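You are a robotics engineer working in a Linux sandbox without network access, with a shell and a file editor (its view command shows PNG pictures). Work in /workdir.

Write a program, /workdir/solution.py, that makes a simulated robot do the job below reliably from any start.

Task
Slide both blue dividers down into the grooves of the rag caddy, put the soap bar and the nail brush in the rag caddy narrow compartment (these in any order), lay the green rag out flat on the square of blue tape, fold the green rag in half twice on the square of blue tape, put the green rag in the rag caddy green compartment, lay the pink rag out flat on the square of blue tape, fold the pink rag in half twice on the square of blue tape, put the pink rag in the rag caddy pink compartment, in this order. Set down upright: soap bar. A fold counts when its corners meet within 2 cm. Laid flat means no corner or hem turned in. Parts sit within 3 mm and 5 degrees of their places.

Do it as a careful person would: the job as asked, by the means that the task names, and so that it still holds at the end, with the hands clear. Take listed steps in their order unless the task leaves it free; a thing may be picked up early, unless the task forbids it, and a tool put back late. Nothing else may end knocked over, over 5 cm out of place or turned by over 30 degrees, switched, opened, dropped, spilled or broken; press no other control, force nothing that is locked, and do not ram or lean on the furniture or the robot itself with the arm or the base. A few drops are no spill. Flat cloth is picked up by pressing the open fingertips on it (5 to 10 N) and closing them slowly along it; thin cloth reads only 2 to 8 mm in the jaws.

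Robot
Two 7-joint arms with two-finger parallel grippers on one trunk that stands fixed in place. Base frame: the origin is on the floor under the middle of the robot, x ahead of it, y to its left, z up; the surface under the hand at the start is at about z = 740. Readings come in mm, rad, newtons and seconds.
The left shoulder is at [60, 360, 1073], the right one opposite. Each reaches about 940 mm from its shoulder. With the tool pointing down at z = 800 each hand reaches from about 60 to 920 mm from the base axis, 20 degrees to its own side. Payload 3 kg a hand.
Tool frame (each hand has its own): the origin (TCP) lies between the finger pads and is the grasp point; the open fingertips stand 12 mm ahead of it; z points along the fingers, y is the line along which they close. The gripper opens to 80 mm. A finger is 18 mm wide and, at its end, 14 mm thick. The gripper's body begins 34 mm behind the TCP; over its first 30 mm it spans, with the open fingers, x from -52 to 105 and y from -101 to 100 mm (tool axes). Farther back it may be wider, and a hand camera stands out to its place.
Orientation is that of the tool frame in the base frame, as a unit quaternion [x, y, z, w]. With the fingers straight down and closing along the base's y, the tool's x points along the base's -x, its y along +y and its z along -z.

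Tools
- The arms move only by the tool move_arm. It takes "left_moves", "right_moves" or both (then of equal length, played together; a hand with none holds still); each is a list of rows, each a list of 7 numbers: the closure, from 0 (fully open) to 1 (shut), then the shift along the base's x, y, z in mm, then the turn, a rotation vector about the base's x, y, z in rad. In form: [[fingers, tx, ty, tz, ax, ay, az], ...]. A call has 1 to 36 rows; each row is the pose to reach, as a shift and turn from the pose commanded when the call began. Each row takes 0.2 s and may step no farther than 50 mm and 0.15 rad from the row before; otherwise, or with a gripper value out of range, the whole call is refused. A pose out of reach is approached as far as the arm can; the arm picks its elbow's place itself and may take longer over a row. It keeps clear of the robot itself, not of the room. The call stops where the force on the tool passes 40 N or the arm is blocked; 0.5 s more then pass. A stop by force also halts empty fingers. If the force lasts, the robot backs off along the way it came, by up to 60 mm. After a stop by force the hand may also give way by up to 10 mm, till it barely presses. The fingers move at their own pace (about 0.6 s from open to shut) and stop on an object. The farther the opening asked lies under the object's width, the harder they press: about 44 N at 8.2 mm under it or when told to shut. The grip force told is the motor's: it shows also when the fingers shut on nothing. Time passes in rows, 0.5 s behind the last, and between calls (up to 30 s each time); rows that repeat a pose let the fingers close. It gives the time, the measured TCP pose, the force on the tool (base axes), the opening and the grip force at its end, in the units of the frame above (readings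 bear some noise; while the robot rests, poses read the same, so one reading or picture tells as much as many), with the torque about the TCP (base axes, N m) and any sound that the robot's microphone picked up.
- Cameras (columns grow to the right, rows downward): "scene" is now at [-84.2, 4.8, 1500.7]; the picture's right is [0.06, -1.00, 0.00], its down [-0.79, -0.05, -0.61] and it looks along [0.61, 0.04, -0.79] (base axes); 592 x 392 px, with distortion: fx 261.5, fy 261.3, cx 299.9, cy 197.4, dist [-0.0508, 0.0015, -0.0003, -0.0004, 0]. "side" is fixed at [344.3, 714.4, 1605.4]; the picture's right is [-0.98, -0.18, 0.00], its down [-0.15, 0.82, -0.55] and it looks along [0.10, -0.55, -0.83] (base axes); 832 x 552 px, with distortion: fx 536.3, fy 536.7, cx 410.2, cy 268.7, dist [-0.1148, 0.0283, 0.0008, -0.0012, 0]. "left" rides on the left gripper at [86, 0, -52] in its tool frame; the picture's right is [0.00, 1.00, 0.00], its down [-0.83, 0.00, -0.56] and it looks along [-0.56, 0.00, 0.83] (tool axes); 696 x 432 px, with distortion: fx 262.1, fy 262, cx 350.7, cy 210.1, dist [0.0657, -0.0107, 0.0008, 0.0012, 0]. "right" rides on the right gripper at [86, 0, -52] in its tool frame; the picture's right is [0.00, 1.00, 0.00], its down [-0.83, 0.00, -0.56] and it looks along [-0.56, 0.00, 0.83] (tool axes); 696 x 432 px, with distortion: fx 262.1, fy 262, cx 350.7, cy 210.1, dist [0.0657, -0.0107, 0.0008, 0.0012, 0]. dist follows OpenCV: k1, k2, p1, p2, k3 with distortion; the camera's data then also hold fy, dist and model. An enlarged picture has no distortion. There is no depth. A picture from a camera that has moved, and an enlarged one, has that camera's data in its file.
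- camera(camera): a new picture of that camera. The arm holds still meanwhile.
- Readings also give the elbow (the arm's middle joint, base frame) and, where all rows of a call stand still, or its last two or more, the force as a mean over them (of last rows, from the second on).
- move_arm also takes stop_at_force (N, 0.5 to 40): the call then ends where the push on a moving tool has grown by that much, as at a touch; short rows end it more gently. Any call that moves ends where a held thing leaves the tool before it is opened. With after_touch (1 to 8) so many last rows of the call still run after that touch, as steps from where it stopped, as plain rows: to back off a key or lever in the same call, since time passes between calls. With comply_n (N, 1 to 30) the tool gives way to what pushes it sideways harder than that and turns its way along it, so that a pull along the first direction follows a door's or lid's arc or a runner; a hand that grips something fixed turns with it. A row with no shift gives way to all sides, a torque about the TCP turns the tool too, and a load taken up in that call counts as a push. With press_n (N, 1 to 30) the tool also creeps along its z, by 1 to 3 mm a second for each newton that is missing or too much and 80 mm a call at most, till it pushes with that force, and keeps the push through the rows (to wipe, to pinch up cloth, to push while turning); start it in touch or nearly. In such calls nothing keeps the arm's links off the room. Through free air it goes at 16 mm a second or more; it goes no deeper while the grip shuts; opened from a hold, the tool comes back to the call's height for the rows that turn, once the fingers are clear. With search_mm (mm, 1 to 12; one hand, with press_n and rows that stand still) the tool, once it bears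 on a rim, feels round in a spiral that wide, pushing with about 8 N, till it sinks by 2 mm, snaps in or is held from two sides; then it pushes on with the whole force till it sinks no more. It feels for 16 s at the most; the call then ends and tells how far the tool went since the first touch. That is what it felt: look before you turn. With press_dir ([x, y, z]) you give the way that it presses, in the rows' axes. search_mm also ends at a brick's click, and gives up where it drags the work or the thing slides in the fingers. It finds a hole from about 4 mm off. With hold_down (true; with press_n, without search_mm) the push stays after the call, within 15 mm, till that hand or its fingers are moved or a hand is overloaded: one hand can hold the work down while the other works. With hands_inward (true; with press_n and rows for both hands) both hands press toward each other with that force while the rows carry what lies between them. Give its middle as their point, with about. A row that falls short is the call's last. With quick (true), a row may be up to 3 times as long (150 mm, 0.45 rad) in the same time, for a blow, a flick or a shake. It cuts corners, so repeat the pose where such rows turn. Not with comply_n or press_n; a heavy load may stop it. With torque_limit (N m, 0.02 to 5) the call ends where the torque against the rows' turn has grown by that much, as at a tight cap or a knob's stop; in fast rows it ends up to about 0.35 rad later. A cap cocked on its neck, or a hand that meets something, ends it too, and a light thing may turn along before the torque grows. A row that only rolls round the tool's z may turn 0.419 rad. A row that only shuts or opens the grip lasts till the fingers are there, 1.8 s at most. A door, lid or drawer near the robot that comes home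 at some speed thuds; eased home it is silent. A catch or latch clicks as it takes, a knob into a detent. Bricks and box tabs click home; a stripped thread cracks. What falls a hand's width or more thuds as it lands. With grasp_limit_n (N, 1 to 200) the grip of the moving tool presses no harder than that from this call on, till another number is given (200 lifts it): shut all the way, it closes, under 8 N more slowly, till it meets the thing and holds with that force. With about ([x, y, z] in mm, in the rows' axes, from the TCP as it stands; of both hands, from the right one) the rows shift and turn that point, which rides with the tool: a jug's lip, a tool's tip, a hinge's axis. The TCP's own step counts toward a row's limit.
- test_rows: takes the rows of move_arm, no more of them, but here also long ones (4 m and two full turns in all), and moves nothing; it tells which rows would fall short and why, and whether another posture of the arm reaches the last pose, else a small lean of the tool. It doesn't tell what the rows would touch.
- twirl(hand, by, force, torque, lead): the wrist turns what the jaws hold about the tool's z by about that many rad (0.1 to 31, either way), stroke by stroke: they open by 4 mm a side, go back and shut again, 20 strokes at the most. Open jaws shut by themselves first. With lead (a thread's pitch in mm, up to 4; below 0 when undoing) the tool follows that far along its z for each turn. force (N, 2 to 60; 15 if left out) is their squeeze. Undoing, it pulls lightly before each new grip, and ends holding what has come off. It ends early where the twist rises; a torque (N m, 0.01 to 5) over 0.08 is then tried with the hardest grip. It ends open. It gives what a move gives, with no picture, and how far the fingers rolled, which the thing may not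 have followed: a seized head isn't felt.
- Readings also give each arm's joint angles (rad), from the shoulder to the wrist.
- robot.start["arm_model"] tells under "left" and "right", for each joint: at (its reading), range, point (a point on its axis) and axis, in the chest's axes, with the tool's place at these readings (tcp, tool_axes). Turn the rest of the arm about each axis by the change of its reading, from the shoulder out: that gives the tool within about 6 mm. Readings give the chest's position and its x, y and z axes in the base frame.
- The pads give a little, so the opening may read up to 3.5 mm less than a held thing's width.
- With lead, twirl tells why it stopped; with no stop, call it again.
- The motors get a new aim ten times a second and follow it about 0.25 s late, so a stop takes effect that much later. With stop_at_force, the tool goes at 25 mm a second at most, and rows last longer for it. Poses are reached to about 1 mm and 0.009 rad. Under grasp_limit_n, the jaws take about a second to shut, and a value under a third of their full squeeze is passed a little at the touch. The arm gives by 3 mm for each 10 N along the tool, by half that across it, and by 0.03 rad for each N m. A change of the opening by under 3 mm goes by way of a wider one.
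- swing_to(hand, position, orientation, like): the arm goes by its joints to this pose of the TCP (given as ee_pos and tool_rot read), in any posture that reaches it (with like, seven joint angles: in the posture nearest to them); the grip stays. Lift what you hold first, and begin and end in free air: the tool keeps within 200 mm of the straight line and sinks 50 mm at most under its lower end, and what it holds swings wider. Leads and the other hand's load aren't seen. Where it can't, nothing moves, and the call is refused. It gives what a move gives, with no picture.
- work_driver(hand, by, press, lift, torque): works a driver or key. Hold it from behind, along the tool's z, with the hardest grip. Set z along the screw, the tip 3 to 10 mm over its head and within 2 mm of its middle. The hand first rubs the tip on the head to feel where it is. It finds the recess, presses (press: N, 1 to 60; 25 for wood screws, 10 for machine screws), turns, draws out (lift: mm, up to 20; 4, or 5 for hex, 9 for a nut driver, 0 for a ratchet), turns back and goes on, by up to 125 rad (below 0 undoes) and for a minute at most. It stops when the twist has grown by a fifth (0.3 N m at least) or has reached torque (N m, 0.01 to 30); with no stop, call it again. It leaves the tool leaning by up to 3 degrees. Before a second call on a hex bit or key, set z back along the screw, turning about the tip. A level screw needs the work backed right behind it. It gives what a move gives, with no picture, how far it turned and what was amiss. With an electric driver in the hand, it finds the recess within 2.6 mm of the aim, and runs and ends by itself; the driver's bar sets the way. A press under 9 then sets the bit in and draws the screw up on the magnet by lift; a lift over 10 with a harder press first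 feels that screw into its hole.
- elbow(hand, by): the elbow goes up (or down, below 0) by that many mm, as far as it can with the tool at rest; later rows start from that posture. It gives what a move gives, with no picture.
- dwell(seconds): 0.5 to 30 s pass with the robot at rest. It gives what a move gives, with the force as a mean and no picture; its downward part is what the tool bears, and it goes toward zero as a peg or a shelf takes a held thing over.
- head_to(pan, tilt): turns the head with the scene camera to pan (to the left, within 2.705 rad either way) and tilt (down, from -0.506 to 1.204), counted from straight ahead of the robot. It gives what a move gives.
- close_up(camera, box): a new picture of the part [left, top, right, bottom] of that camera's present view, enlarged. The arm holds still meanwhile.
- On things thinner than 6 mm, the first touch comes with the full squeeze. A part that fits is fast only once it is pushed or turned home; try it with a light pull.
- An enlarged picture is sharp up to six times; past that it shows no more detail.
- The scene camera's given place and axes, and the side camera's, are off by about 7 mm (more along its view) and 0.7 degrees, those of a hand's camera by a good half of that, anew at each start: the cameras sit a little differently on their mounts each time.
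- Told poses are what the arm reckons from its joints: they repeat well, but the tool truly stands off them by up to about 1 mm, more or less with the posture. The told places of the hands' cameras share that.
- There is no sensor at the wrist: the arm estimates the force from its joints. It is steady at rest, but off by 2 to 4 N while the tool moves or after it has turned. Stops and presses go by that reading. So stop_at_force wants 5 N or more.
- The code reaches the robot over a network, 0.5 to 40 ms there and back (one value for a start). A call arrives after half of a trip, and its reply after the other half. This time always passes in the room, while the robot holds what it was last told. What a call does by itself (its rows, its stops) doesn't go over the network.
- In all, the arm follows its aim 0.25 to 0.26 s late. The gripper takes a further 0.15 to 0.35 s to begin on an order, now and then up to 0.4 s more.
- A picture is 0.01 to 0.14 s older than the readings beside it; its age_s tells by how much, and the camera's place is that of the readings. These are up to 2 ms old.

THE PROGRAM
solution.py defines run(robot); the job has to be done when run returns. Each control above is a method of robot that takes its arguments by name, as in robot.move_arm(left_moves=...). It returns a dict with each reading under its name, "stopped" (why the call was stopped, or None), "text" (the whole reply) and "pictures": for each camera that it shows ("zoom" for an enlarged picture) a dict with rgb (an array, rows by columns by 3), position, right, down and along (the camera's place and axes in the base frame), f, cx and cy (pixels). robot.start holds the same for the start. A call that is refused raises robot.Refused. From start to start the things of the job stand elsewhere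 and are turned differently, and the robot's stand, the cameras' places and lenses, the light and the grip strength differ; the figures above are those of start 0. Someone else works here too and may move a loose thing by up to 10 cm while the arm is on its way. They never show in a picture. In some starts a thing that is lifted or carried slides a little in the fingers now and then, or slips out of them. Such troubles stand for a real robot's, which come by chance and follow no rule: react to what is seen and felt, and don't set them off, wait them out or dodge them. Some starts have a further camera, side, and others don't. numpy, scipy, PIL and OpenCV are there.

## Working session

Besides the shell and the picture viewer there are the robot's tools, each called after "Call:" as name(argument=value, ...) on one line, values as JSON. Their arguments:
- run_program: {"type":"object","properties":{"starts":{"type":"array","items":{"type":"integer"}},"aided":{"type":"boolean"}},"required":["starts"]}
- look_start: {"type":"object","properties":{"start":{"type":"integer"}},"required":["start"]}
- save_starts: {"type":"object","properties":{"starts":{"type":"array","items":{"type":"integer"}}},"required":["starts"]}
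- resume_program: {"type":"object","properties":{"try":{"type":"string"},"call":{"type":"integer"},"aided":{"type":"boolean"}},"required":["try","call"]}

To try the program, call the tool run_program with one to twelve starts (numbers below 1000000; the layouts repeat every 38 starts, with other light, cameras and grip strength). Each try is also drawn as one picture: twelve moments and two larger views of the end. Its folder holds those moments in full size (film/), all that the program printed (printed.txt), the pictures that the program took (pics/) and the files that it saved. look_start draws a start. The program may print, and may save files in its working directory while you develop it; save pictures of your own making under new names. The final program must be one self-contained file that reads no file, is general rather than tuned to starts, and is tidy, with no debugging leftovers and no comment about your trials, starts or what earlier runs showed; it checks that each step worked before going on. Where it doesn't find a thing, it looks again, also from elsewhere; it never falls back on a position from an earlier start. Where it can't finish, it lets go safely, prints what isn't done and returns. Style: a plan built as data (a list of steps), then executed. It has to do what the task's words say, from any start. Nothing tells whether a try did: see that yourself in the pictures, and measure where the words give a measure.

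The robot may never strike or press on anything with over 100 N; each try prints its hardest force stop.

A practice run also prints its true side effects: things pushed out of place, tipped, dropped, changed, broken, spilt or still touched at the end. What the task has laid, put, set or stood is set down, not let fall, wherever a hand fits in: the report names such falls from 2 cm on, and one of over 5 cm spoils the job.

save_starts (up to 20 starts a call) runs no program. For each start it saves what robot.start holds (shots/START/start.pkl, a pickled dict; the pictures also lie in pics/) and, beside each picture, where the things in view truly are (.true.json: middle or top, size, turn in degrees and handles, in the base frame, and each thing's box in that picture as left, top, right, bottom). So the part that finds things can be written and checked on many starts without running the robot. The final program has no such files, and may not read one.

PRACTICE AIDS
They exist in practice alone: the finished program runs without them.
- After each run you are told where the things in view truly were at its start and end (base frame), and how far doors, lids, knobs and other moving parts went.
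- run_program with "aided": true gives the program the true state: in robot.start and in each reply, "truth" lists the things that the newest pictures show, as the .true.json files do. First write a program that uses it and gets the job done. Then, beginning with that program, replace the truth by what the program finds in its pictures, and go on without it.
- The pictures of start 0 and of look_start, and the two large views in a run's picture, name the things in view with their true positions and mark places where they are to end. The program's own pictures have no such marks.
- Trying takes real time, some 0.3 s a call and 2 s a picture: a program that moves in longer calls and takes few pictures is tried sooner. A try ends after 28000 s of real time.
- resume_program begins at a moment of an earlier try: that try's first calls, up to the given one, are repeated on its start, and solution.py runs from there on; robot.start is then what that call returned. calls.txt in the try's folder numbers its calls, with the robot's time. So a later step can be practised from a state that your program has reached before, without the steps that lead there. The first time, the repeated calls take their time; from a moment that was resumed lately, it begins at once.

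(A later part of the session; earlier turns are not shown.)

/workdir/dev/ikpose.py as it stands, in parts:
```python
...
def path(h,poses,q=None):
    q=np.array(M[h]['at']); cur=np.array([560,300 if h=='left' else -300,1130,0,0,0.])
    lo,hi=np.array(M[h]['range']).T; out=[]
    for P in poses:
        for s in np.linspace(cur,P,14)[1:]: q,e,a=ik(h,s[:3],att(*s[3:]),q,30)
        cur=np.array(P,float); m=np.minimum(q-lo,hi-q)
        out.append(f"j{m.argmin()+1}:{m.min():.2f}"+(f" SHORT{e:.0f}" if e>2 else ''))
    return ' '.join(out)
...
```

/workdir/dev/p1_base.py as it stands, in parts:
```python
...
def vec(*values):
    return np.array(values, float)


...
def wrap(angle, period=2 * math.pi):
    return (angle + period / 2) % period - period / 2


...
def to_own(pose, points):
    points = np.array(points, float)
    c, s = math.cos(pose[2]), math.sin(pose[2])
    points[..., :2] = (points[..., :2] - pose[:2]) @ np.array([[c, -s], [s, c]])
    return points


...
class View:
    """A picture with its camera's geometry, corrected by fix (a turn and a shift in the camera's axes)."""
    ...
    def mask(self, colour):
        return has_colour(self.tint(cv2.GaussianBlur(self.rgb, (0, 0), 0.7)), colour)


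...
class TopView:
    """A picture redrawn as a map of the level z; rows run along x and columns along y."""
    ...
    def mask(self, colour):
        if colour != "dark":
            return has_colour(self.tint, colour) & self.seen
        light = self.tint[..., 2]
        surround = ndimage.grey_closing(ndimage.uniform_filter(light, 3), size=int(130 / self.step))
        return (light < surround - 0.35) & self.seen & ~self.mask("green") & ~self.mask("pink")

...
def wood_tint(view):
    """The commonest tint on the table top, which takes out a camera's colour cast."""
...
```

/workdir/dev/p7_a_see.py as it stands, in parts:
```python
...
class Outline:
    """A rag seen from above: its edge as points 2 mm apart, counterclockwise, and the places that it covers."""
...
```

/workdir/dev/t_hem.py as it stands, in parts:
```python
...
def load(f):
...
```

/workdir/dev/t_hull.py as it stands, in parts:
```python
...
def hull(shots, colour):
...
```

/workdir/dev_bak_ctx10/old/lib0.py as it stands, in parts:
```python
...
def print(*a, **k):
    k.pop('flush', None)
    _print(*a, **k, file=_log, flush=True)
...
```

View /workdir/runs/118_start20/film.png

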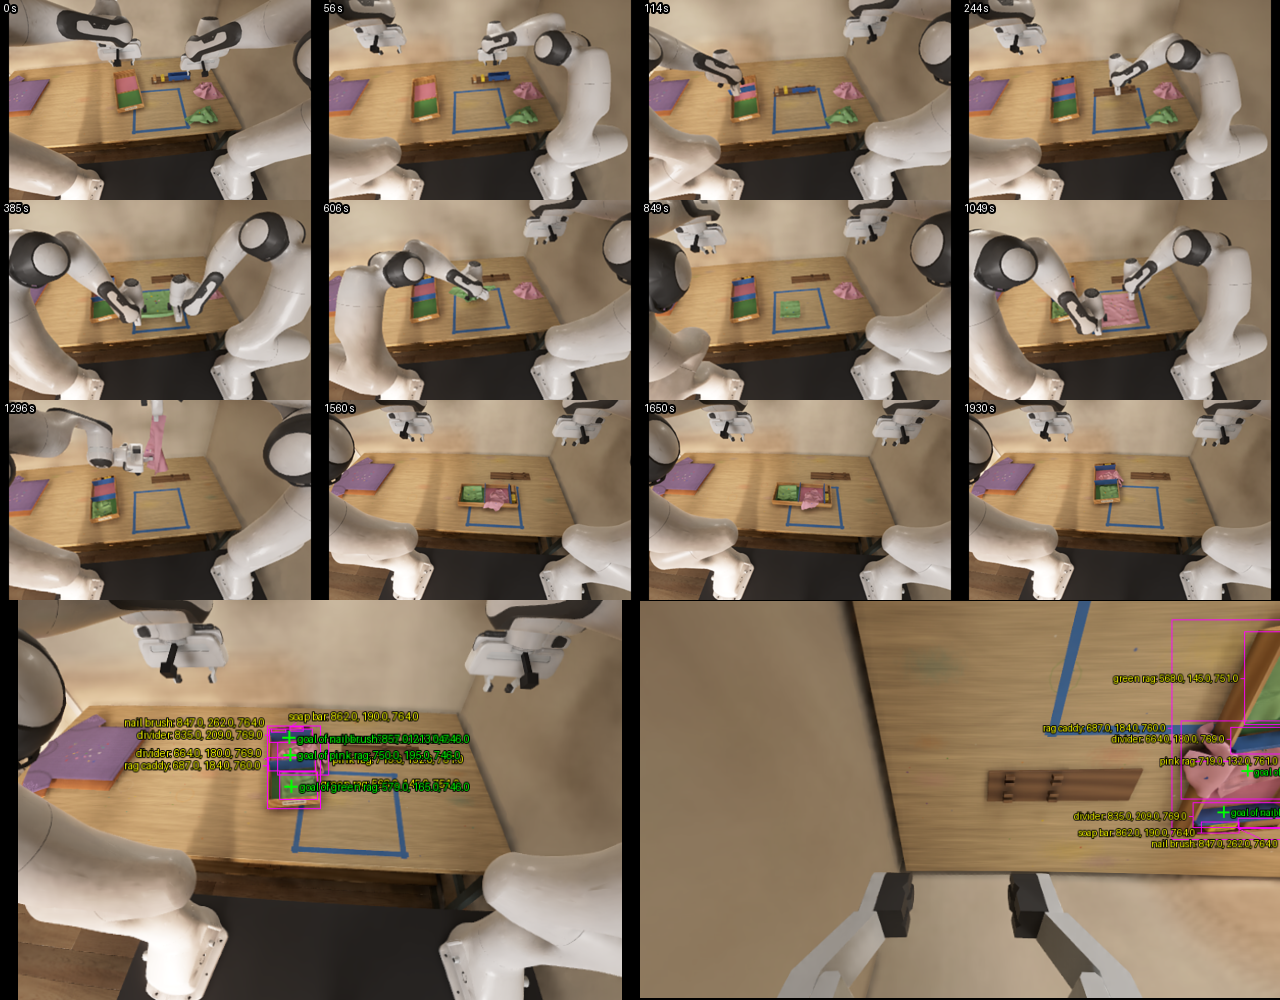

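View /workdir/runs/118_start22/film.png

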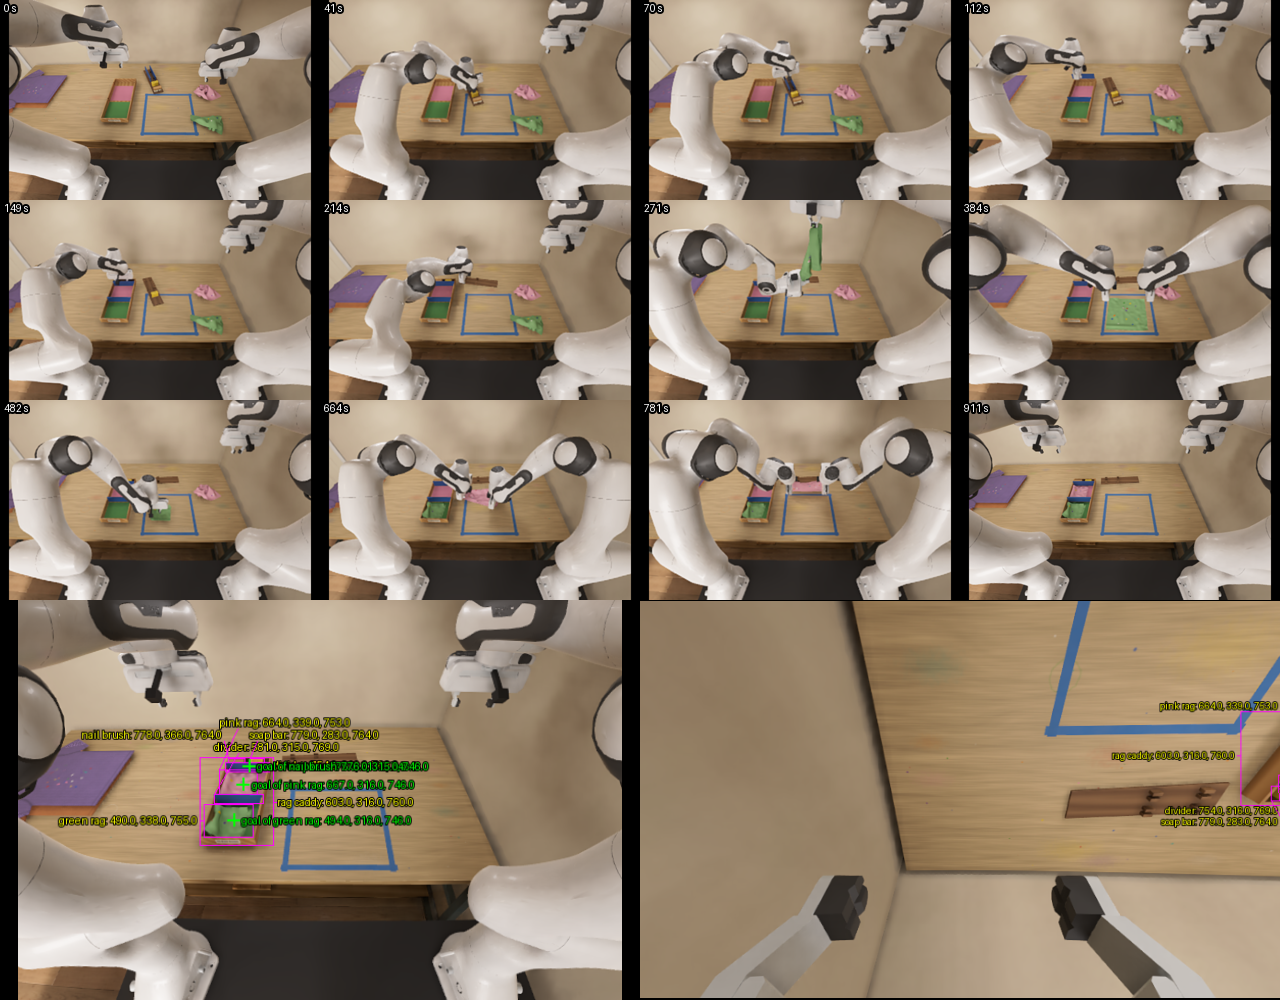

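```bash
cd /workdir/runs/118_start20; head -3 calls.txt | cut -c1-250; ls pics | grep png | wc -l; awk 'NR>=640 && NR<=800' calls.txt | cut -c1-110 | awk 'NR%1==0' | grep -v "move_arm" | head -70; cd /workdir/dev; cat p7_a_see.py | sed -n 75,180p
```

```text
1 1.8 s move_arm
2 1.8 s camera
3 1.8 s camera
294
640 1261.3 s dwell
642 1263.1 s camera
644 1265.7 s camera
646 1268.3 s camera
648 1270.9 s camera
650 1273.5 s camera
652 1276.1 s camera
654 1278.8 s camera
657 1288.2 s camera
664 1305.9 s dwell
666 1306.8 s camera
668 1309.5 s camera
670 1312.1 s camera
672 1314.7 s camera
674 1317.3 s camera
676 1319.9 s camera
678 1322.5 s camera
681 1335.7 s camera
692 1359.5 s close_up
705 1393.8 s close_up
707 1397.8 s camera
708 1398.0 s camera
720 1420.3 s close_up
738 1465.3 s swing_to
739 1465.3 s close_up
741 1468.3 s camera
743 1471.7 s camera
745 1474.9 s close_up
747 1478.0 s camera
758 1502.8 s camera
762 1510.0 s swing_to
763 1510.0 s close_up
764 1511.2 s close_up
765 1512.7 s close_up
766 1513.3 s close_up
767 1514.6 s close_up
768 1515.5 s close_up
769 1515.6 s close_up
771 1518.6 s camera
772 1518.7 s camera
784 1547.0 s close_up
785 1548.4 s close_up
786 1549.0 s close_up
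787 1549.1 s close_up
788 1550.4 s close_up
789 1551.2 s close_up
790 1552.4 s head_to
791 1552.4 s camera
792 1552.5 s close_up
793 1553.9 s close_up
794 1554.7 s close_up
795 1556.2 s head_to
796 1556.2 s camera
797 1556.3 s close_up
798 1557.6 s close_up
799 1558.4 s close_up
800 1559.7 s head_to
    """The largest patch of the colour outside the caddy, together with the stains on it."""
    mask = top.mask(colour) & ~in_box(to_own(job.caddy.pose, top.grid), *np.add(CADDY_OUTER, 4))
    labels, count = ndimage.label(ndimage.binary_opening(mask))
    if not count:
        return mask & False
    mask = labels == 1 + np.argmax(np.bincount(labels.ravel())[1:])
    on_tape = np.abs(np.abs(to_own(job.square, top.grid)).max(axis=-1) - (TAPE_OUTER + TAPE_INNER) / 2) < 14
    stained = (np.linalg.norm(top.tint[..., :2], axis=-1) > 0.22) & ~on_tape & ~top.mask("green") & ~top.mask("pink")
    stained &= ndimage.distance_transform_edt(~mask) * top.step < 14
    labels, _ = ndimage.label(ndimage.binary_closing(mask | ndimage.binary_opening(stained, iterations=2), iterations=2))
    return ndimage.binary_fill_holes(labels == np.bincount(labels[mask]).argmax())


def sight_rag(job, colour):
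    """The outline of a rag on the table, from the scene camera; None if it does not show there."""
    rig = job.rig
    rig.park()
    low, high = job.bench()
    for pan in (None, None, -0.3, 0.35, 0.06):
        if pan is not None:
            rig.call("head_to", pan=pan, tilt=0.9)
            rig.look("scene")
        if colour not in job.rags:
            survey(job, job.caddy)
            top = TopView(rig.overview(low + (60, 0), high - (60, 150)), low - 30, high, TABLE + 10, 3.0)
            body = top.grid[rag_mask(job, top, colour)]
            if len(body) < 400:
                continue
            job.rags[colour] = body
        near = job.rags.pop(colour)
        corners = near.min(axis=0) - 45, near.max(axis=0) + 45
        top = TopView(rig.overview(*corners), *corners, TABLE + 1.5, 1.0)
        mask = rag_mask(job, top, colour)
        if mask.sum() > 4000 and not (mask[[1, -2]].any() or mask[:, [1, -2]].any()):
            outline = Outline(top, mask)
            job.rags[colour] = outline.hull
            return outline
    return None


def see_rag(job, colour):
    """The outline of a rag, which is fetched to the table first if it has fallen into or onto the caddy."""
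    for _ in range(6):
        outline = sight_rag(job, colour)
        if outline and (outline.area > 0.19 * RAG ** 2 or clearance(outline.hull, job.caddy.footprint()) > 8):
            return outline
        job.rags.pop(colour, None)
        fish_out(job, colour)
    raise Trouble(f"the {colour} rag is not in sight")


def on_walls(caddy, view, colour):
    """The own places on the tops of the caddy's walls that the rag covers, each with the way along its wall."""
    across, along = np.arange(-80, 81, 2), np.arange(-190, 191, 2)
    walls = [(lattice((-86.5, 86.5), along, (RIM,)), QUARTER), (lattice(across, (-196.5, 196.5), (RIM,)), 0.0),
             (lattice(across, GROOVES, (FLOOR + 2 * DIVIDER[2],)), 0.0)]
    if _G.get('bare'): walls = walls[:2]  #D
    covered = []
    for points, way in walls:
        tint = view.tint(view.sample(view.project(carried(frame_of(caddy.pose), points))[None]))
        covered += [(*point[:2], way) for point in points[has_colour(tint, colour)[0]]]
    return np.reshape(covered, (-1, 3))


def fish_out(job, colour):
    """Pinches the rag on a wall of the caddy, or where the caddy shows most of its colour, and lays it on the table."""
    rig, caddy = job.rig, job.caddy
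    place_caddy(job)
    locate(job, caddy, "left")
    view = rig.look("left")
    covered = on_walls(caddy, view, colour)
    if len(covered) >= 20:
        near = [np.count_nonzero((np.linalg.norm(covered[:, :2] - spot[:2], axis=1) < 32) & (covered[:, 2] == spot[2]))
                for spot in covered]
        *own, way = covered[np.argmax(near + job.chance.uniform(0, 6, len(near)))]
    else:
        top = TopView(view, caddy.pose[:2] - 220, caddy.pose[:2] + 220, TABLE + 20, 2.0)
        shares = ndimage.uniform_filter(1.0 * top.mask(colour), 25)
        spots = [(top.lookup(shares, caddy.spot((x, y + dy))) * (0.5 if mat == colour else 1.0), (x, y + dy))
                 for mat, y in MATS.items() for x in (-45, 0, 45) for dy in (-35, 0, 35)]
        own, way = max(spots, key=lambda spot: spot[0] + job.chance.uniform(0, 0.3))[1], QUARTER
    xy = caddy.spot(own)
    rig.travel("left", xy, TABLE + 95, easy_yaw("left", xy, caddy.pose[2] + way), gap=44)
    rig.go("left", height(TOUCH + FLOOR, pace=4), stop_at_force=7)
    rig.go("left", Aim(gap=0))
    rig.go("left", height(TABLE + 120, pace=20), height(TABLE + 330))
    set_down_cloth(job)


# ---------------------------------------------------------------- pinching and carrying cloth


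def touch_level(pitch=0.0):
    """The height at which the fingertips press on the cloth with some 5 to 10 N."""
    return TABLE + TIP * math.cos(pitch) + 9 * abs(math.sin(pitch))


def hover(rig, grips, gap, pitch=0.0):
    """Brings the hands down over their places, each from its own side; grips gives each hand's place and yaw."""
    paths = {}
    for hand, (xy, yaw) in grips.items():
        aside = vec(0, SIGN[hand] * 90) - 50 * heading(yaw) if pitch else vec(0, 0)
        paths[hand] = [Aim(at(eased(hand, xy + aside), TABLE + 190), yaw, pitch, 0, gap),
                       Aim(at(eased(hand, xy, 295), TABLE + 75)), Aim(at(xy, touch_level(pitch) + 18), pace=30)]
    rig.move(paths, rest=1)
    if any(norm(rig.place(hand)[:2] - xy) > 8 for hand, (xy, _) in grips.items()):
```

```bash
cd /workdir/dev; sed -n 95,240p p7_b_hang.py; cat mont.py; ls ../runs/118_start20/pics | tail -5
```

```text
    spine = (a + b) / 2 + left_of(unit(b - a)) * (bulge.max() + bulge.min())
    return [(end, unit(end - spine)) for end in (a, b)]


def hem_bites(profiles, tip):
    """Places on the hems above the lowest tip that lie well off the line from the holding hand down to that tip."""
    for above in (56, 76, 96):
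        axis = tip[:2] * (1 - above / (HANG_Z - tip[2]))
        ends = hems_of(section(profiles, tip, above))
        widest = max(norm(end - axis) for end, _ in ends)
        if widest >= 38:
            break
    log('   bite above', above, 'offsets', [round(norm(end - axis)) for end, _ in ends])  #D
    return [(at(end - 14 * way, tip[2] + above), way) for end, way in ends if norm(end - axis) >= min(widest, 38)]


def tip_bites(profiles, tip):
    """The place just above the lowest tip, to be taken from either side."""
    way = unit(np.subtract(*[end for end, _ in hems_of(section(profiles, tip, 30))]))
    return [(at(section(profiles, tip, 17).mean(axis=0), tip[2] + 17), side * way) for side in (-1, 1)]


def take_hanging(rig, holder, colour, tip, bites, gap, pitch):
    """The free hand takes the rag at one of the bites, each an own place and the own way from which to come."""
    free, spot = OTHER[holder], hang_spot(holder)
    now = rig.state(holder)[3]
    choices = [(easy_yaw(holder, spot, SIGN[free] * QUARTER - bearing(way), 2 * math.pi), own) for own, way in bites]
    yaw, own = max(choices, key=lambda c: 30 * min(wrist_room(holder, spot, c[0]), 0.4) - abs(c[0] - now))
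    yaw += np.sign(now - yaw) * max(0.25 - wrist_room(holder, spot, yaw), 0)
    carry(rig, {holder: [Aim(spot, yaw, rows=12, gentle=True)]}, rest=6)
    profile = Profile(rig, holder, colour)
    miss = np.clip(profile.tip_miss(tip), -10, 10)
    goal = to_world(profile.pose, own) + at(miss[0] * profile.across, miss[1])
    back = attitude(facing(free), pitch, 0)[:, 2]
    rig.go(free, Aim(goal - 85 * back, facing(free), pitch, 0, gap), rest=1)
    rig.go(free, Aim(goal, pace=15), rest=1)
    before = rig.look(free)  #D
    rig.go(free, Aim(gap=0))
    dbg_took(rig, free, colour, before, profile, goal, miss)  #D
    if holds_cloth(rig, free):
        return True
    rig.go(free, Aim(gap=gap))
    rig.go(free, Aim(goal - 120 * back, pace=25))
    return False


def hand_over(rig, holder):
    """Both hands hold the rag; the lower one rises to be the holder, while the other brings its end down and lets go."""
    taker = OTHER[holder]
    length = norm(rig.place(holder) - rig.place(taker))
    top, side = hang_spot(taker), vec(0, SIGN[taker], 0)
    middle = vec(top[0], 0, HANG_Z - length / 2)
    half = min(max(0.4 * length, 85), length / 2 - 8)
    carry(rig, {holder: [Aim(middle - 0.7 * half * side + (0, 0, 0.7 * half), facing(holder), -0.3, 0, pace=30),
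                         Aim(middle - half * side, pitch=-0.7, pace=30),
                         Aim(top - 35 * side - (0, 0, length - 25), pitch=-1.5, pace=30)],
                taker: [Aim(middle + 0.7 * half * side - (0, 0, 0.7 * half), pitch=-1.2, pace=30),
                        Aim(middle + half * side, pitch=-0.7, pace=30), Aim(top, pitch=0, pace=30)]})
    rig.go(holder, Aim(gap=80))
    rig.go(holder, Aim(rig.place(holder) - 60 * side - (0, 0, 30), pace=20), watching(taker, HANG_Z - 320))
    rig.call("dwell", seconds=5)
    return taker


def tip_grips(outline, inset):
    """Places to pinch along the outline, each with its merit and the way across which the fingers close.

    A rag that is drawn out long lies doubled along that line, so it is taken at a hem far off the line, by its top layer."""
    a, b = max(itertools.combinations(outline.hull, 2), key=lambda pair: norm(pair[0] - pair[1]))
    bends = outline.bends(24)
    for index in range(0, len(outline.edge), 3):
        tip, squareness = outline.edge[index], min(bends[index], 2.6 - bends[index], 1.2)
        if norm(a - b) > RAG + 40:
            way = unit(np.subtract(*outline.stretch(index + 4, index + 22)[[-1, 0]]))
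            yield abs((tip - a) @ left_of(unit(b - a))) + 40 * squareness, tip + inset * way + 29 * left_of(way), way
        else:
            way = unit(outline.body[np.linalg.norm(outline.body - tip, axis=1) < 45].mean(axis=0) - tip)
            yield 0.3 * norm(tip - outline.centre) + 60 * squareness, tip + inset * way, way


def pick_up(job, outline):
    """Takes the rag near one of its tips, a square one by choice, and lets it hang. Returns the hand that holds it."""
    rig = job.rig
    low, high = job.bench()
    others = [p for p in job.rags.values() if p is not outline.hull] + [job.caddy.footprint(), job.board.footprint()]
    choices = []
    for (merit, xy, way), hand in itertools.product(tip_grips(outline, job.chance.uniform(22, 34)), HANDS):
        yaw = easy_yaw(hand, xy, bearing(way))
        fingers = to_world(np.r_[xy, yaw], rectangle(14, 45))
        room = min([xy[1] - low[1] - 110, high[0] - xy[0] - 80] + [clearance(fingers, other) for other in others])
        strain = max(NEAREST - reach_of(hand, xy), reach_of(hand, xy) - FARTHEST, 0)
        merit += 3 * min(room, 5) - 3 * strain - 0.05 * reach_of(hand, xy)
        choices.append((merit + job.chance.uniform(0, 20), hand, xy, yaw))
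    _, hand, xy, yaw = max(choices, key=lambda choice: choice[0])
    dbg_top(outline.top, 'pick ' + hand, [outline.edge], [xy])  #D
    pinch(rig, {hand: (xy, yaw)}, 40)
    spot = hang_spot(hand)
    yaw = middle_yaw(hand, spot) + math.copysign(1.3, yaw - middle_yaw(hand, spot))
    carry(rig, {hand: [Aim(at(eased(hand, xy, 295), TABLE + 75), pace=25), Aim(at(eased(hand, xy), TABLE + 240)),
                       Aim(at((eased(hand, xy) + 2 * spot[:2]) / 3, TABLE + 350))]})
    carry(rig, {hand: [Aim(spot, yaw, gentle=True)]}, rest=10)
    return hand


def spread_and_lay(job, holder):
    """Draws the rag out level between the hands and lays it down away from the robot."""
    rig = job.rig
    taker = OTHER[holder]
    half = norm(rig.place(holder) - rig.place(taker)) / 2
    middle, side = vec(500, max(job.station()[1], -100) + 10, HANG_Z - 190), vec(0, SIGN[taker], 0)
    slant = 0.66 * half * (side - (0, 0, 1))
    carry(rig, {holder: [Aim(middle - slant, pace=30), Aim(middle - (half - 2) * side, pace=30)],
                taker: [Aim(middle + slant, pitch=-0.9, pace=30), Aim(middle + (half - 2) * side, pitch=0, pace=30)]},
          rest=4)
    dbg_side(rig, middle)  #D
    lay(rig, 685, 1, 225)
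    rig.move({h: [height(TABLE + 24, pace=8)] for h in HANDS})
    open_hands(rig, HANDS, 36)


def open_in_air(job, outline, colour):
    """Hangs the rag by a corner, takes a hem near the opposite one and lays it with two clean corners showing."""
    rig = job.rig
    holder, lengths = pick_up(job, outline), [0.0]
    for _ in range(6):
        profiles, tip = scan(rig, holder, colour)
        length = HANG_Z - tip[2]
        if length > DIAGONAL - 27 - 15 * len(lengths):
            if take_hanging(rig, holder, colour, tip, hem_bites(profiles, tip), 44, -1.57):
                spread_and_lay(job, holder)
                return
            continue
        if length < RAG + 5 and abs(length - lengths[-1]) < 25:
            taken = take_hanging(rig, holder, colour, tip, hem_bites(profiles, tip), 30, -1.57)
        else:
            taken = take_hanging(rig, holder, colour, tip, tip_bites(profiles, tip), 64, -1.85)
        if taken:
            holder, lengths = hand_over(rig, holder), lengths + [length]
    raise Dropped
import sys,cv2,numpy as np
def mont(files,cols=2,w=696,out='/tmp/m.png',label=True):
    ims=[]
    for f in files:
        im=cv2.imread(f) if isinstance(f,str) else f
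        h=int(round(im.shape[0]*w/im.shape[1]))
        im=cv2.resize(im,(w,h),interpolation=cv2.INTER_AREA if im.shape[1]>w else cv2.INTER_CUBIC)
        if label and isinstance(f,str):
            p=f.split('/'); t=(p[-3][:3]+p[-3][9:] if len(p)>2 and p[-2] in('pics','film') else '')+' '+p[-1][:-4]
            cv2.putText(im,t,(4,14),0,0.5,(0,0,0),3);cv2.putText(im,t,(4,14),0,0.5,(0,255,255),1)
        ims.append(im)
    rows=[]
    for i in range(0,len(ims),cols):
        r=ims[i:i+cols]; H=max(x.shape[0] for x in r)
        r=[np.pad(x,((0,H-x.shape[0]),(0,0),(0,0))) for x in r]+[np.zeros((H,w,3),np.uint8)]*(cols-len(r))
        rows.append(np.hstack(r))
    cv2.imwrite(out,np.vstack(rows))
if __name__=='__main__':
    mont(sys.argv[3:],int(sys.argv[1]),int(sys.argv[2]))
984_left.png
991_left.json
991_left.png
993_left.json
993_left.png
```

```bash
cd /workdir/runs/118_start20/pics; ls | grep png | awk -F_ '$1>=678 && $1<=790' | tr '\n' ' '; python3 /workdir/dev/mont.py 4 400 $(ls | grep png | awk -F_ '$1>=681 && $1<=790' | head -20); cd ../../118_start22; tail -22 calls.txt | tr '\n' ';'
```

```text
678_left.png 680_left.png 682_left.png 685_left.png 687_left.png 690_left.png 699_right.png 701_right.png 703_right.png 705_right.png 707_right.png 709_right.png 711_right.png 714_right.png 724_left.png 726_left.png 728_left.png 730_left.png 732_left.png 734_left.png 736_left.png 739_left.png 750_zoom.png 764_zoom.png 766_left.png 767_right.png 779_zoom.png 436 866.2 s move_arm;437 867.4 s move_arm;438 872.3 s move_arm;439 875.6 s move_arm;440 876.9 s move_arm;441 878.9 s move_arm;442 882.0 s move_arm;443 882.1 s camera;444 885.7 s move_arm;445 887.9 s swing_to;446 887.9 s close_up;447 888.4 s close_up;448 890.0 s close_up;449 896.7 s move_arm;450 897.7 s move_arm;451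 899.2 s move_arm;452 899.2 s close_up;453 899.8 s close_up;454 901.5 s close_up;455 907.8 s move_arm;456 908.7 s move_arm;457 911.0 s move_arm;
```

View /tmp/m.png

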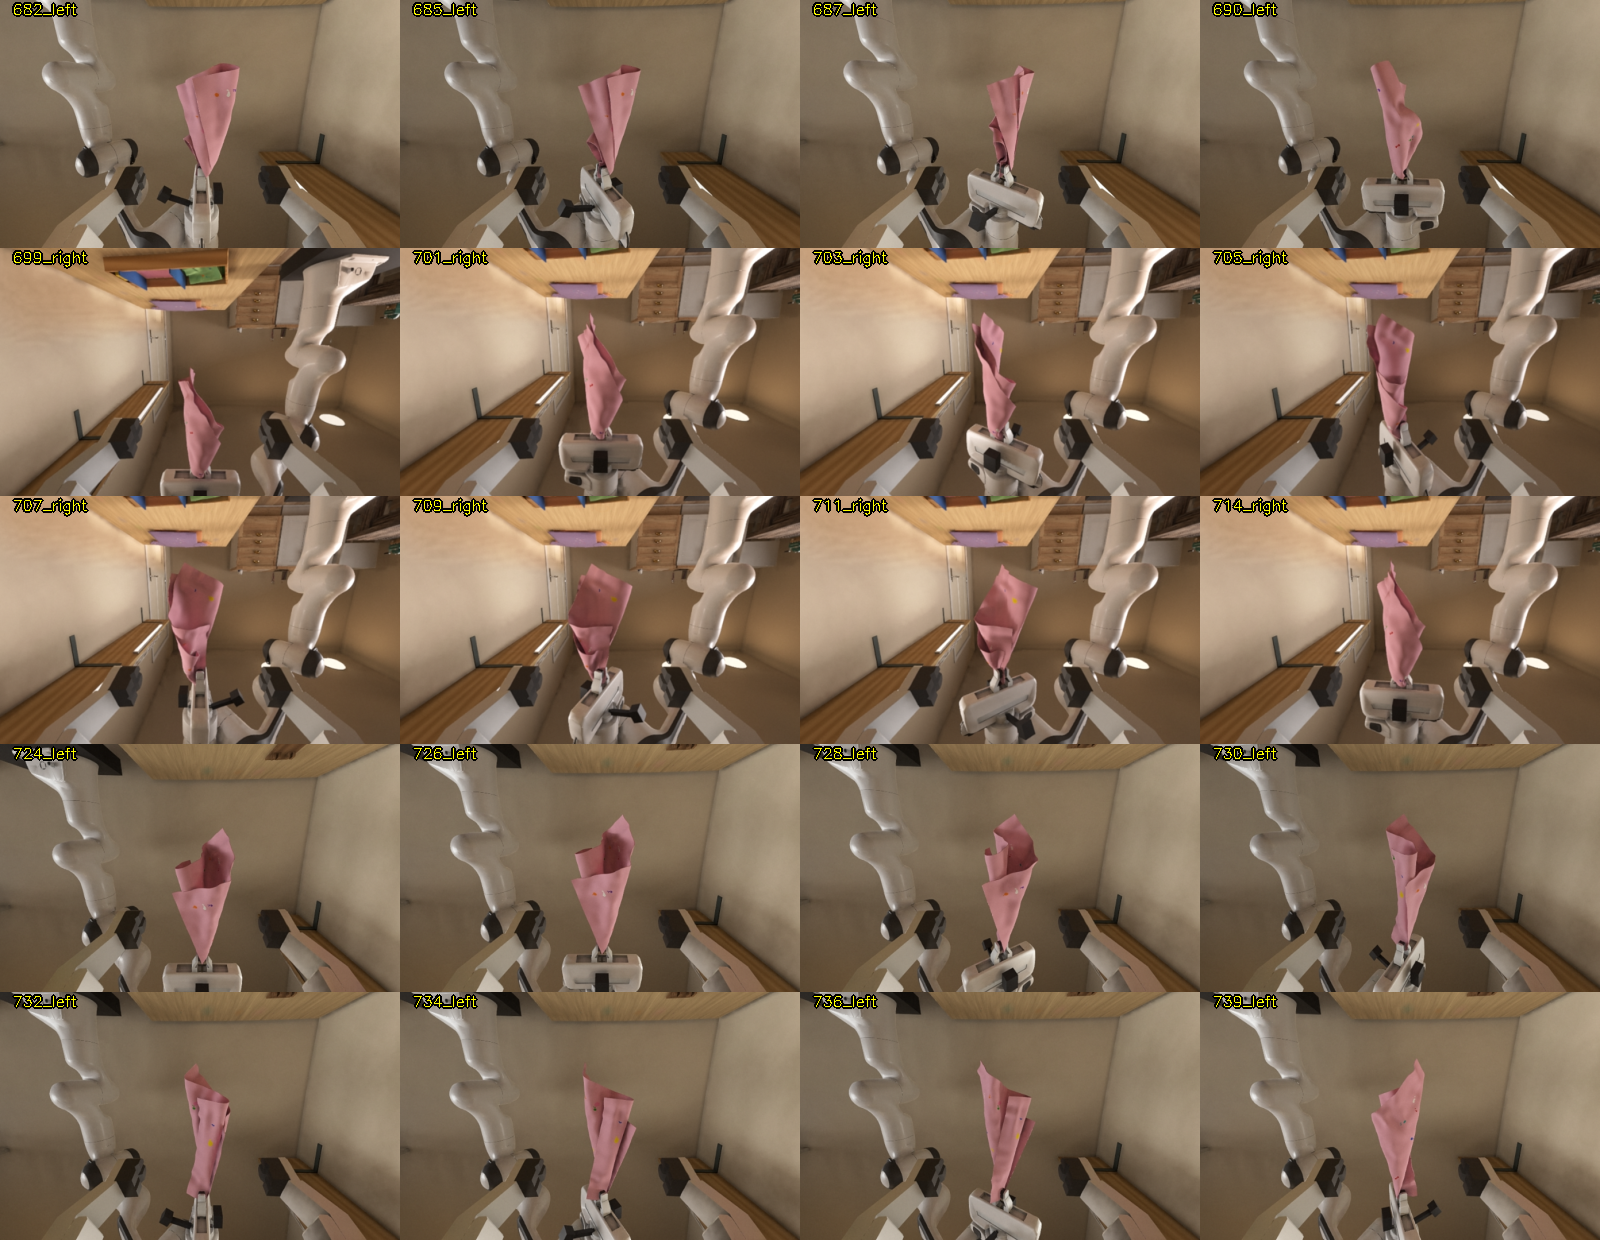

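```bash
cd /workdir/runs/118_start20/pics; ls | grep png | awk -F_ '$1>=740 && $1<=860' | tr '\n' ' '; python3 /workdir/dev/mont.py 4 400 $(ls | grep png | awk -F_ '$1>=740 && $1<=860' | head -20); sed -n 690,790p ../calls.txt | tr '\n' ';' | sed 's/move_arm/m/g'
```

```text
750_zoom.png 764_zoom.png 766_left.png 767_right.png 779_zoom.png 799_zoom.png 801_left.png 803_left.png 805_zoom.png 807_left.png 818_left.png 823_zoom.png 824_zoom.png 825_zoom.png 826_zoom.png 828_zoom.png 829_zoom.png 830_zoom.png 832_left.png 833_left.png 845_zoom.png 846_zoom.png 847_zoom.png 848_zoom.png 849_zoom.png 850_zoom.png 852_scene.png 853_zoom.png 854_zoom.png 855_zoom.png 857_scene.png 858_zoom.png 859_zoom.png 860_zoom.png 690 1353.7 s m;691 1359.5 s m;692 1359.5 s close_up;693 1364.8 s m;694 1366.7 s m;695 1372.3 s m;696 1376.0 s m;697 1378.2 s m;698 1381.7 s m;699 1384.3 s m;700 1386.0 s m;701 1388.0 s m;702 1388.7 s m;703 1389.6 s m;704 1393.7 s m;705 1393.8 s close_up;706 1397.8 s m;707 1397.8 s camera;708 1398.0 s camera;709 1400.1 s m;710 1402.3 s m;711 1403.2 s m;712 1405.5 s m;713 1406.4 s m;714 1407.5 s m;715 1410.2 s m;716 1413.4 s m;717 1414.5 s m;718 1416.7 s m;719 1420.2 s m;720 1420.3 s close_up;721 1427.0 s m;722 1429.2 s m;723 1430.1 s m;724 1431.7 s m;725 1433.8 s m;726 1435.7 s m;727 1437.4 s m;728 1438.3 s m;729 1440.9 s m;730 1442.8 s m;731 1444.2 s m;732 1447.3 s m;733 1450.5 s m;734 1451.7 s m;735 1453.4 s m;736 1455.9 s m;737 1461.7 s m;738 1465.3 s swing_to;739 1465.3 s close_up;740 1468.3 s m;741 1468.3 s camera;742 1471.7 s m;743 1471.7 s camera;744 1474.9 s m;745 1474.9 s close_up;746 1477.9 s m;747 1478.0 s camera;748 1480.5 s m;749 1482.6 s m;750 1485.6 s m;751 1486.5 s m;752 1487.7 s m;753 1493.0 s m;754 1496.3 s m;755 1497.6 s m;756 1499.6 s m;757 1502.7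 s m;758 1502.8 s camera;759 1504.0 s m;760 1504.9 s m;761 1508.1 s m;762 1510.0 s swing_to;763 1510.0 s close_up;764 1511.2 s close_up;765 1512.7 s close_up;766 1513.3 s close_up;767 1514.6 s close_up;768 1515.5 s close_up;769 1515.6 s close_up;770 1518.5 s m;771 1518.6 s camera;772 1518.7 s camera;773 1522.2 s m;774 1527.0 s m;775 1528.7 s m;776 1531.3 s m;777 1532.4 s m;778 1533.3 s m;779 1534.9 s m;780 1540.6 s m;781 1541.7 s m;782 1542.8 s m;783 1546.9 s m;784 1547.0 s close_up;785 1548.4 s close_up;786 1549.0 s close_up;787 1549.1 s close_up;788 1550.4 s close_up;789 1551.2 s close_up;790 1552.4 s head_to;
```

View /tmp/m.png

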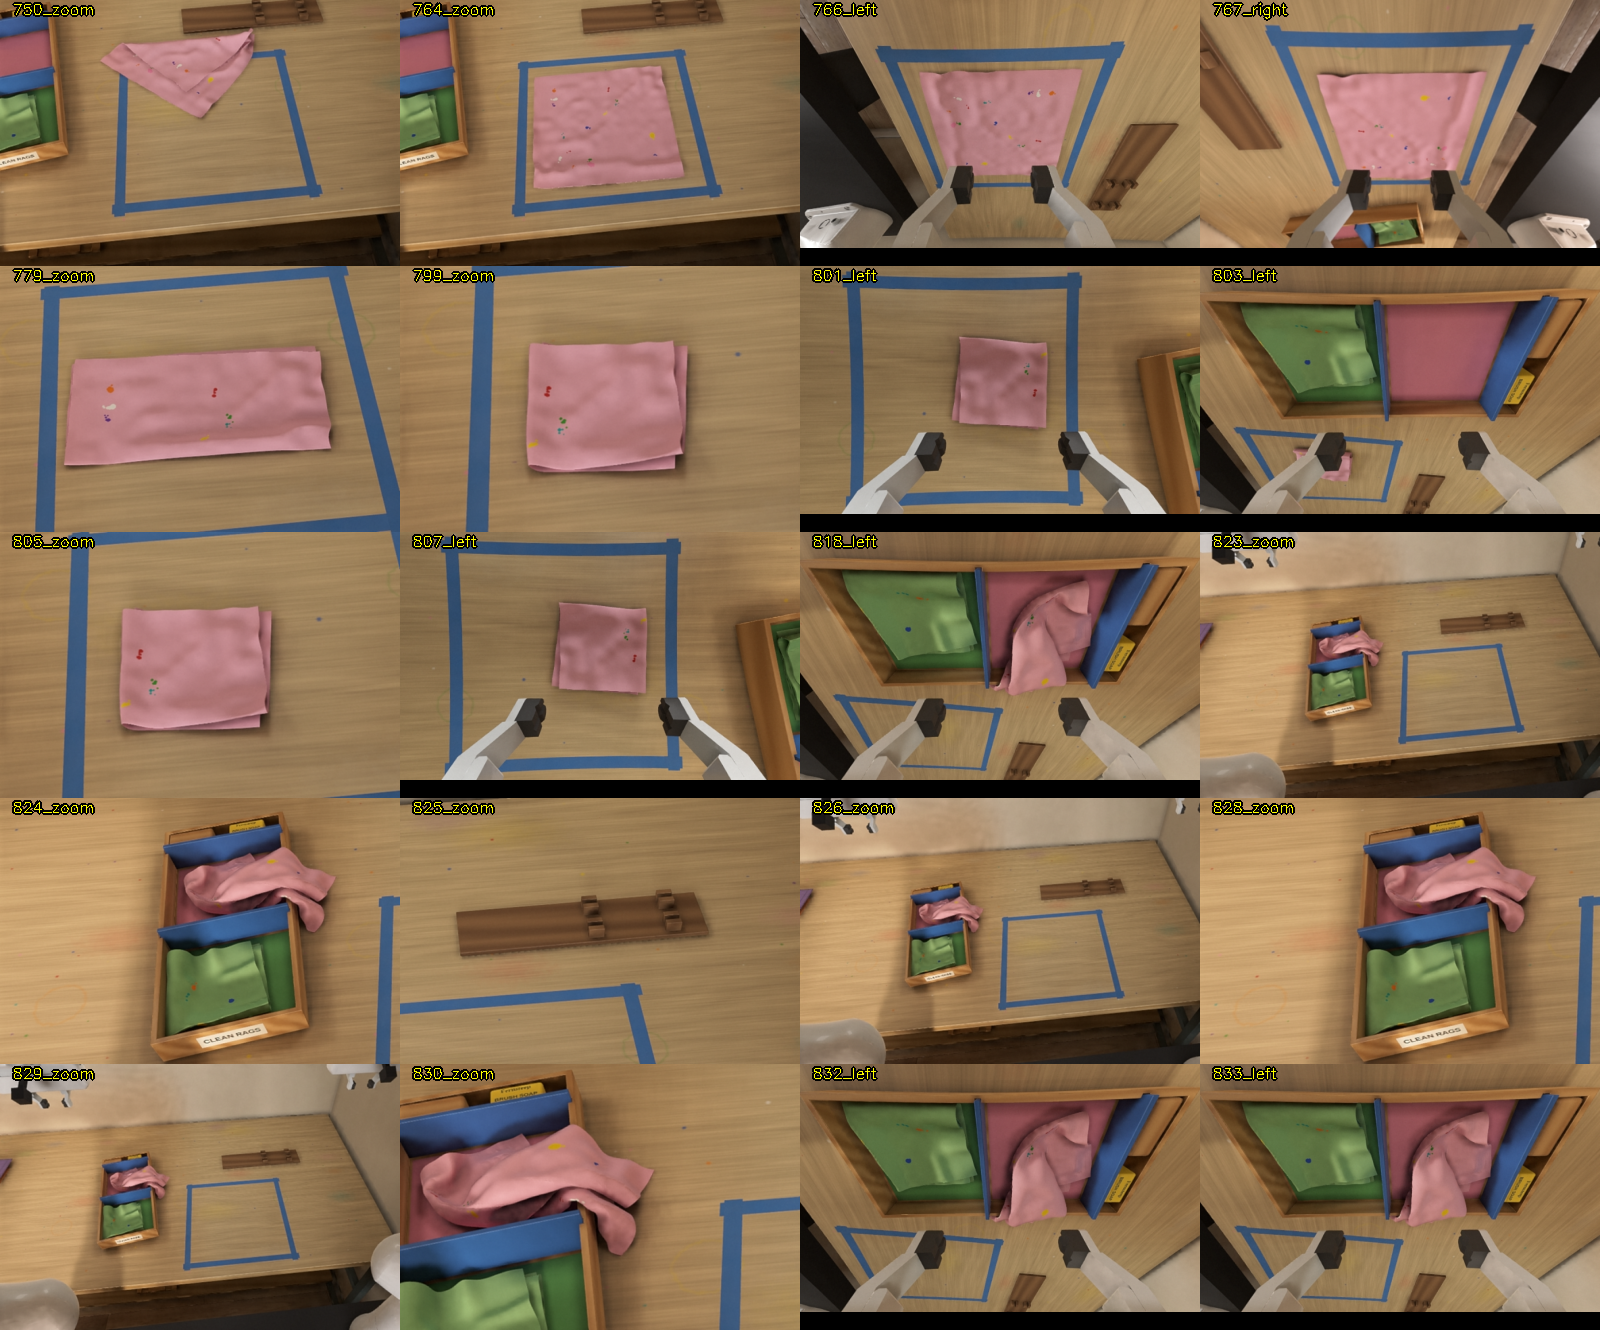

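```bash
cd /workdir/dev; cat > t_a.py <<'E'
import sys,glob,json,os,math,types,cv2,numpy as np
sys.path.insert(0,'/workdir'); import solution as S
from multiprocessing import Pool
def pic(f):
    j=json.load(open(f[:-4]+'.json')); j=dict(j); j['rgb']=cv2.imread(f)[...,::-1].copy(); return j
def one(s):
    d=f'/workdir/runs/118_start{s}/pics/'; out=[]
    fs=sorted(glob.glob(d+'*_left.png'),key=lambda f:int(os.path.basename(f).split('_')[0]))
    wood=None
    for f in fs:
        j=json.load(open(f[:-4]+'.json'))
        if wood is None: wood=S.wood_tint(S.View(pic(f),'left',np.zeros(6)))
        if j['along'][2]>-0.995 or not 960<j['position'][2]<990: continue
        v=S.View(pic(f),'left',np.zeros(6)); v.wood=wood
        c=np.array(j['position'][:2])
        top=S.TopView(v,c-130,c+130,S.TABLE+6,0.7)
        for col in('green','pink'):
            m=S.ndimage.binary_opening(top.mask(col)); l,n=S.ndimage.label(m)
            if not n: continue
            m=S.ndimage.binary_fill_holes(S.ndimage.binary_closing(l==1+np.argmax(np.bincount(l.ravel())[1:]),iterations=3))
            if m.sum()<20000: continue
            p=S.Outline(top,m)
            pose=S.vec(0,0,S.wrap(math.radians(cv2.minAreaRect(p.hull.astype(np.float32))[2]),S.QUARTER))
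            own=S.to_own(pose,p.edge); lo,hi=own.min(0),own.max(0); notch=np.min(hi[0]-own[:,0]+own[:,1]-lo[1])
            out.append(f"{os.path.basename(f)[:-9]}{col[0]} {hi[0]-lo[0]:.0f}x{hi[1]-lo[1]:.0f} n{notch:.0f} M{np.abs(hi-lo-S.HALF).sum()+1.5*notch:.0f}")
    return s,out
for s,o in Pool(8).map(one,range(20,32)): print(s,' | '.join(o))
E
timeout 100 python3 t_a.py 2>&1 | tail -20; cd ../runs/118_start20/pics; python3 /workdir/dev/mont.py 2 500 833_left.png 845_zoom.png
```

```text
20 286g 145x137 n21 M47 | 490g 136x136 n9 M19 | 496g 137x135 n9 M20 | 633p 135x142 n13 M29 | 801p 132x143 n6 M20 | 807p 132x143 n6 M20
21 395g 138x140 n11 M29 | 401g 139x140 n11 M30 | 587p 137x142 n9 M26 | 593p 137x141 n9 M25
22 281g 135x137 n12 M25 | 287g 135x137 n12 M25 | 476p 134x137 n9 M18 | 482p 134x136 n9 M17
23 285g 143x143 n10 M35 | 292g 143x143 n10 M35 | 476p 143x146 n8 M35 | 483p 143x146 n8 M35
24 384g 138x147 n15 M41 | 569g 136x138 n6 M17 | 575g 136x138 n7 M18 | 732p 139x141 n12 M32 | 738p 139x141 n12 M32
25 292g 134x138 n11 M22 | 299g 134x138 n11 M22 | 576p 134x136 n10 M19 | 582p 134x136 n9 M19
26 395g 141x143 n5 M25 | 401g 140x143 n4 M23 | 580p 141x147 n13 M42 | 587p 141x147 n12 M40
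27 280g 140x141 n7 M26 | 287g 140x142 n7 M26 | 443p 146x143 n14 M44 | 571p 139x141 n3 M19 | 577p 139x141 n3 M19
28 299g 137x141 n12 M30 | 307g 137x141 n11 M30 | 499p 138x142 n11 M31 | 506p 138x142 n12 M32
29 668g 139x142 n11 M30 | 675g 139x142 n10 M30 | 804p 139x141 n8 M25 | 811p 139x141 n9 M26
30 281g 137x137 n8 M20 | 289g 137x137 n8 M20 | 446p 138x144 n16 M41 | 695p 152x149 n18 M62 | 820p 137x137 n8 M19 | 827p 137x136 n8 M19
31 379g 152x135 n9 M35 | 528g 133x134 n6 M11 | 534g 133x135 n7 M12 | 693p 134x135 n7 M13 | 699p 134x134 n9 M15
```

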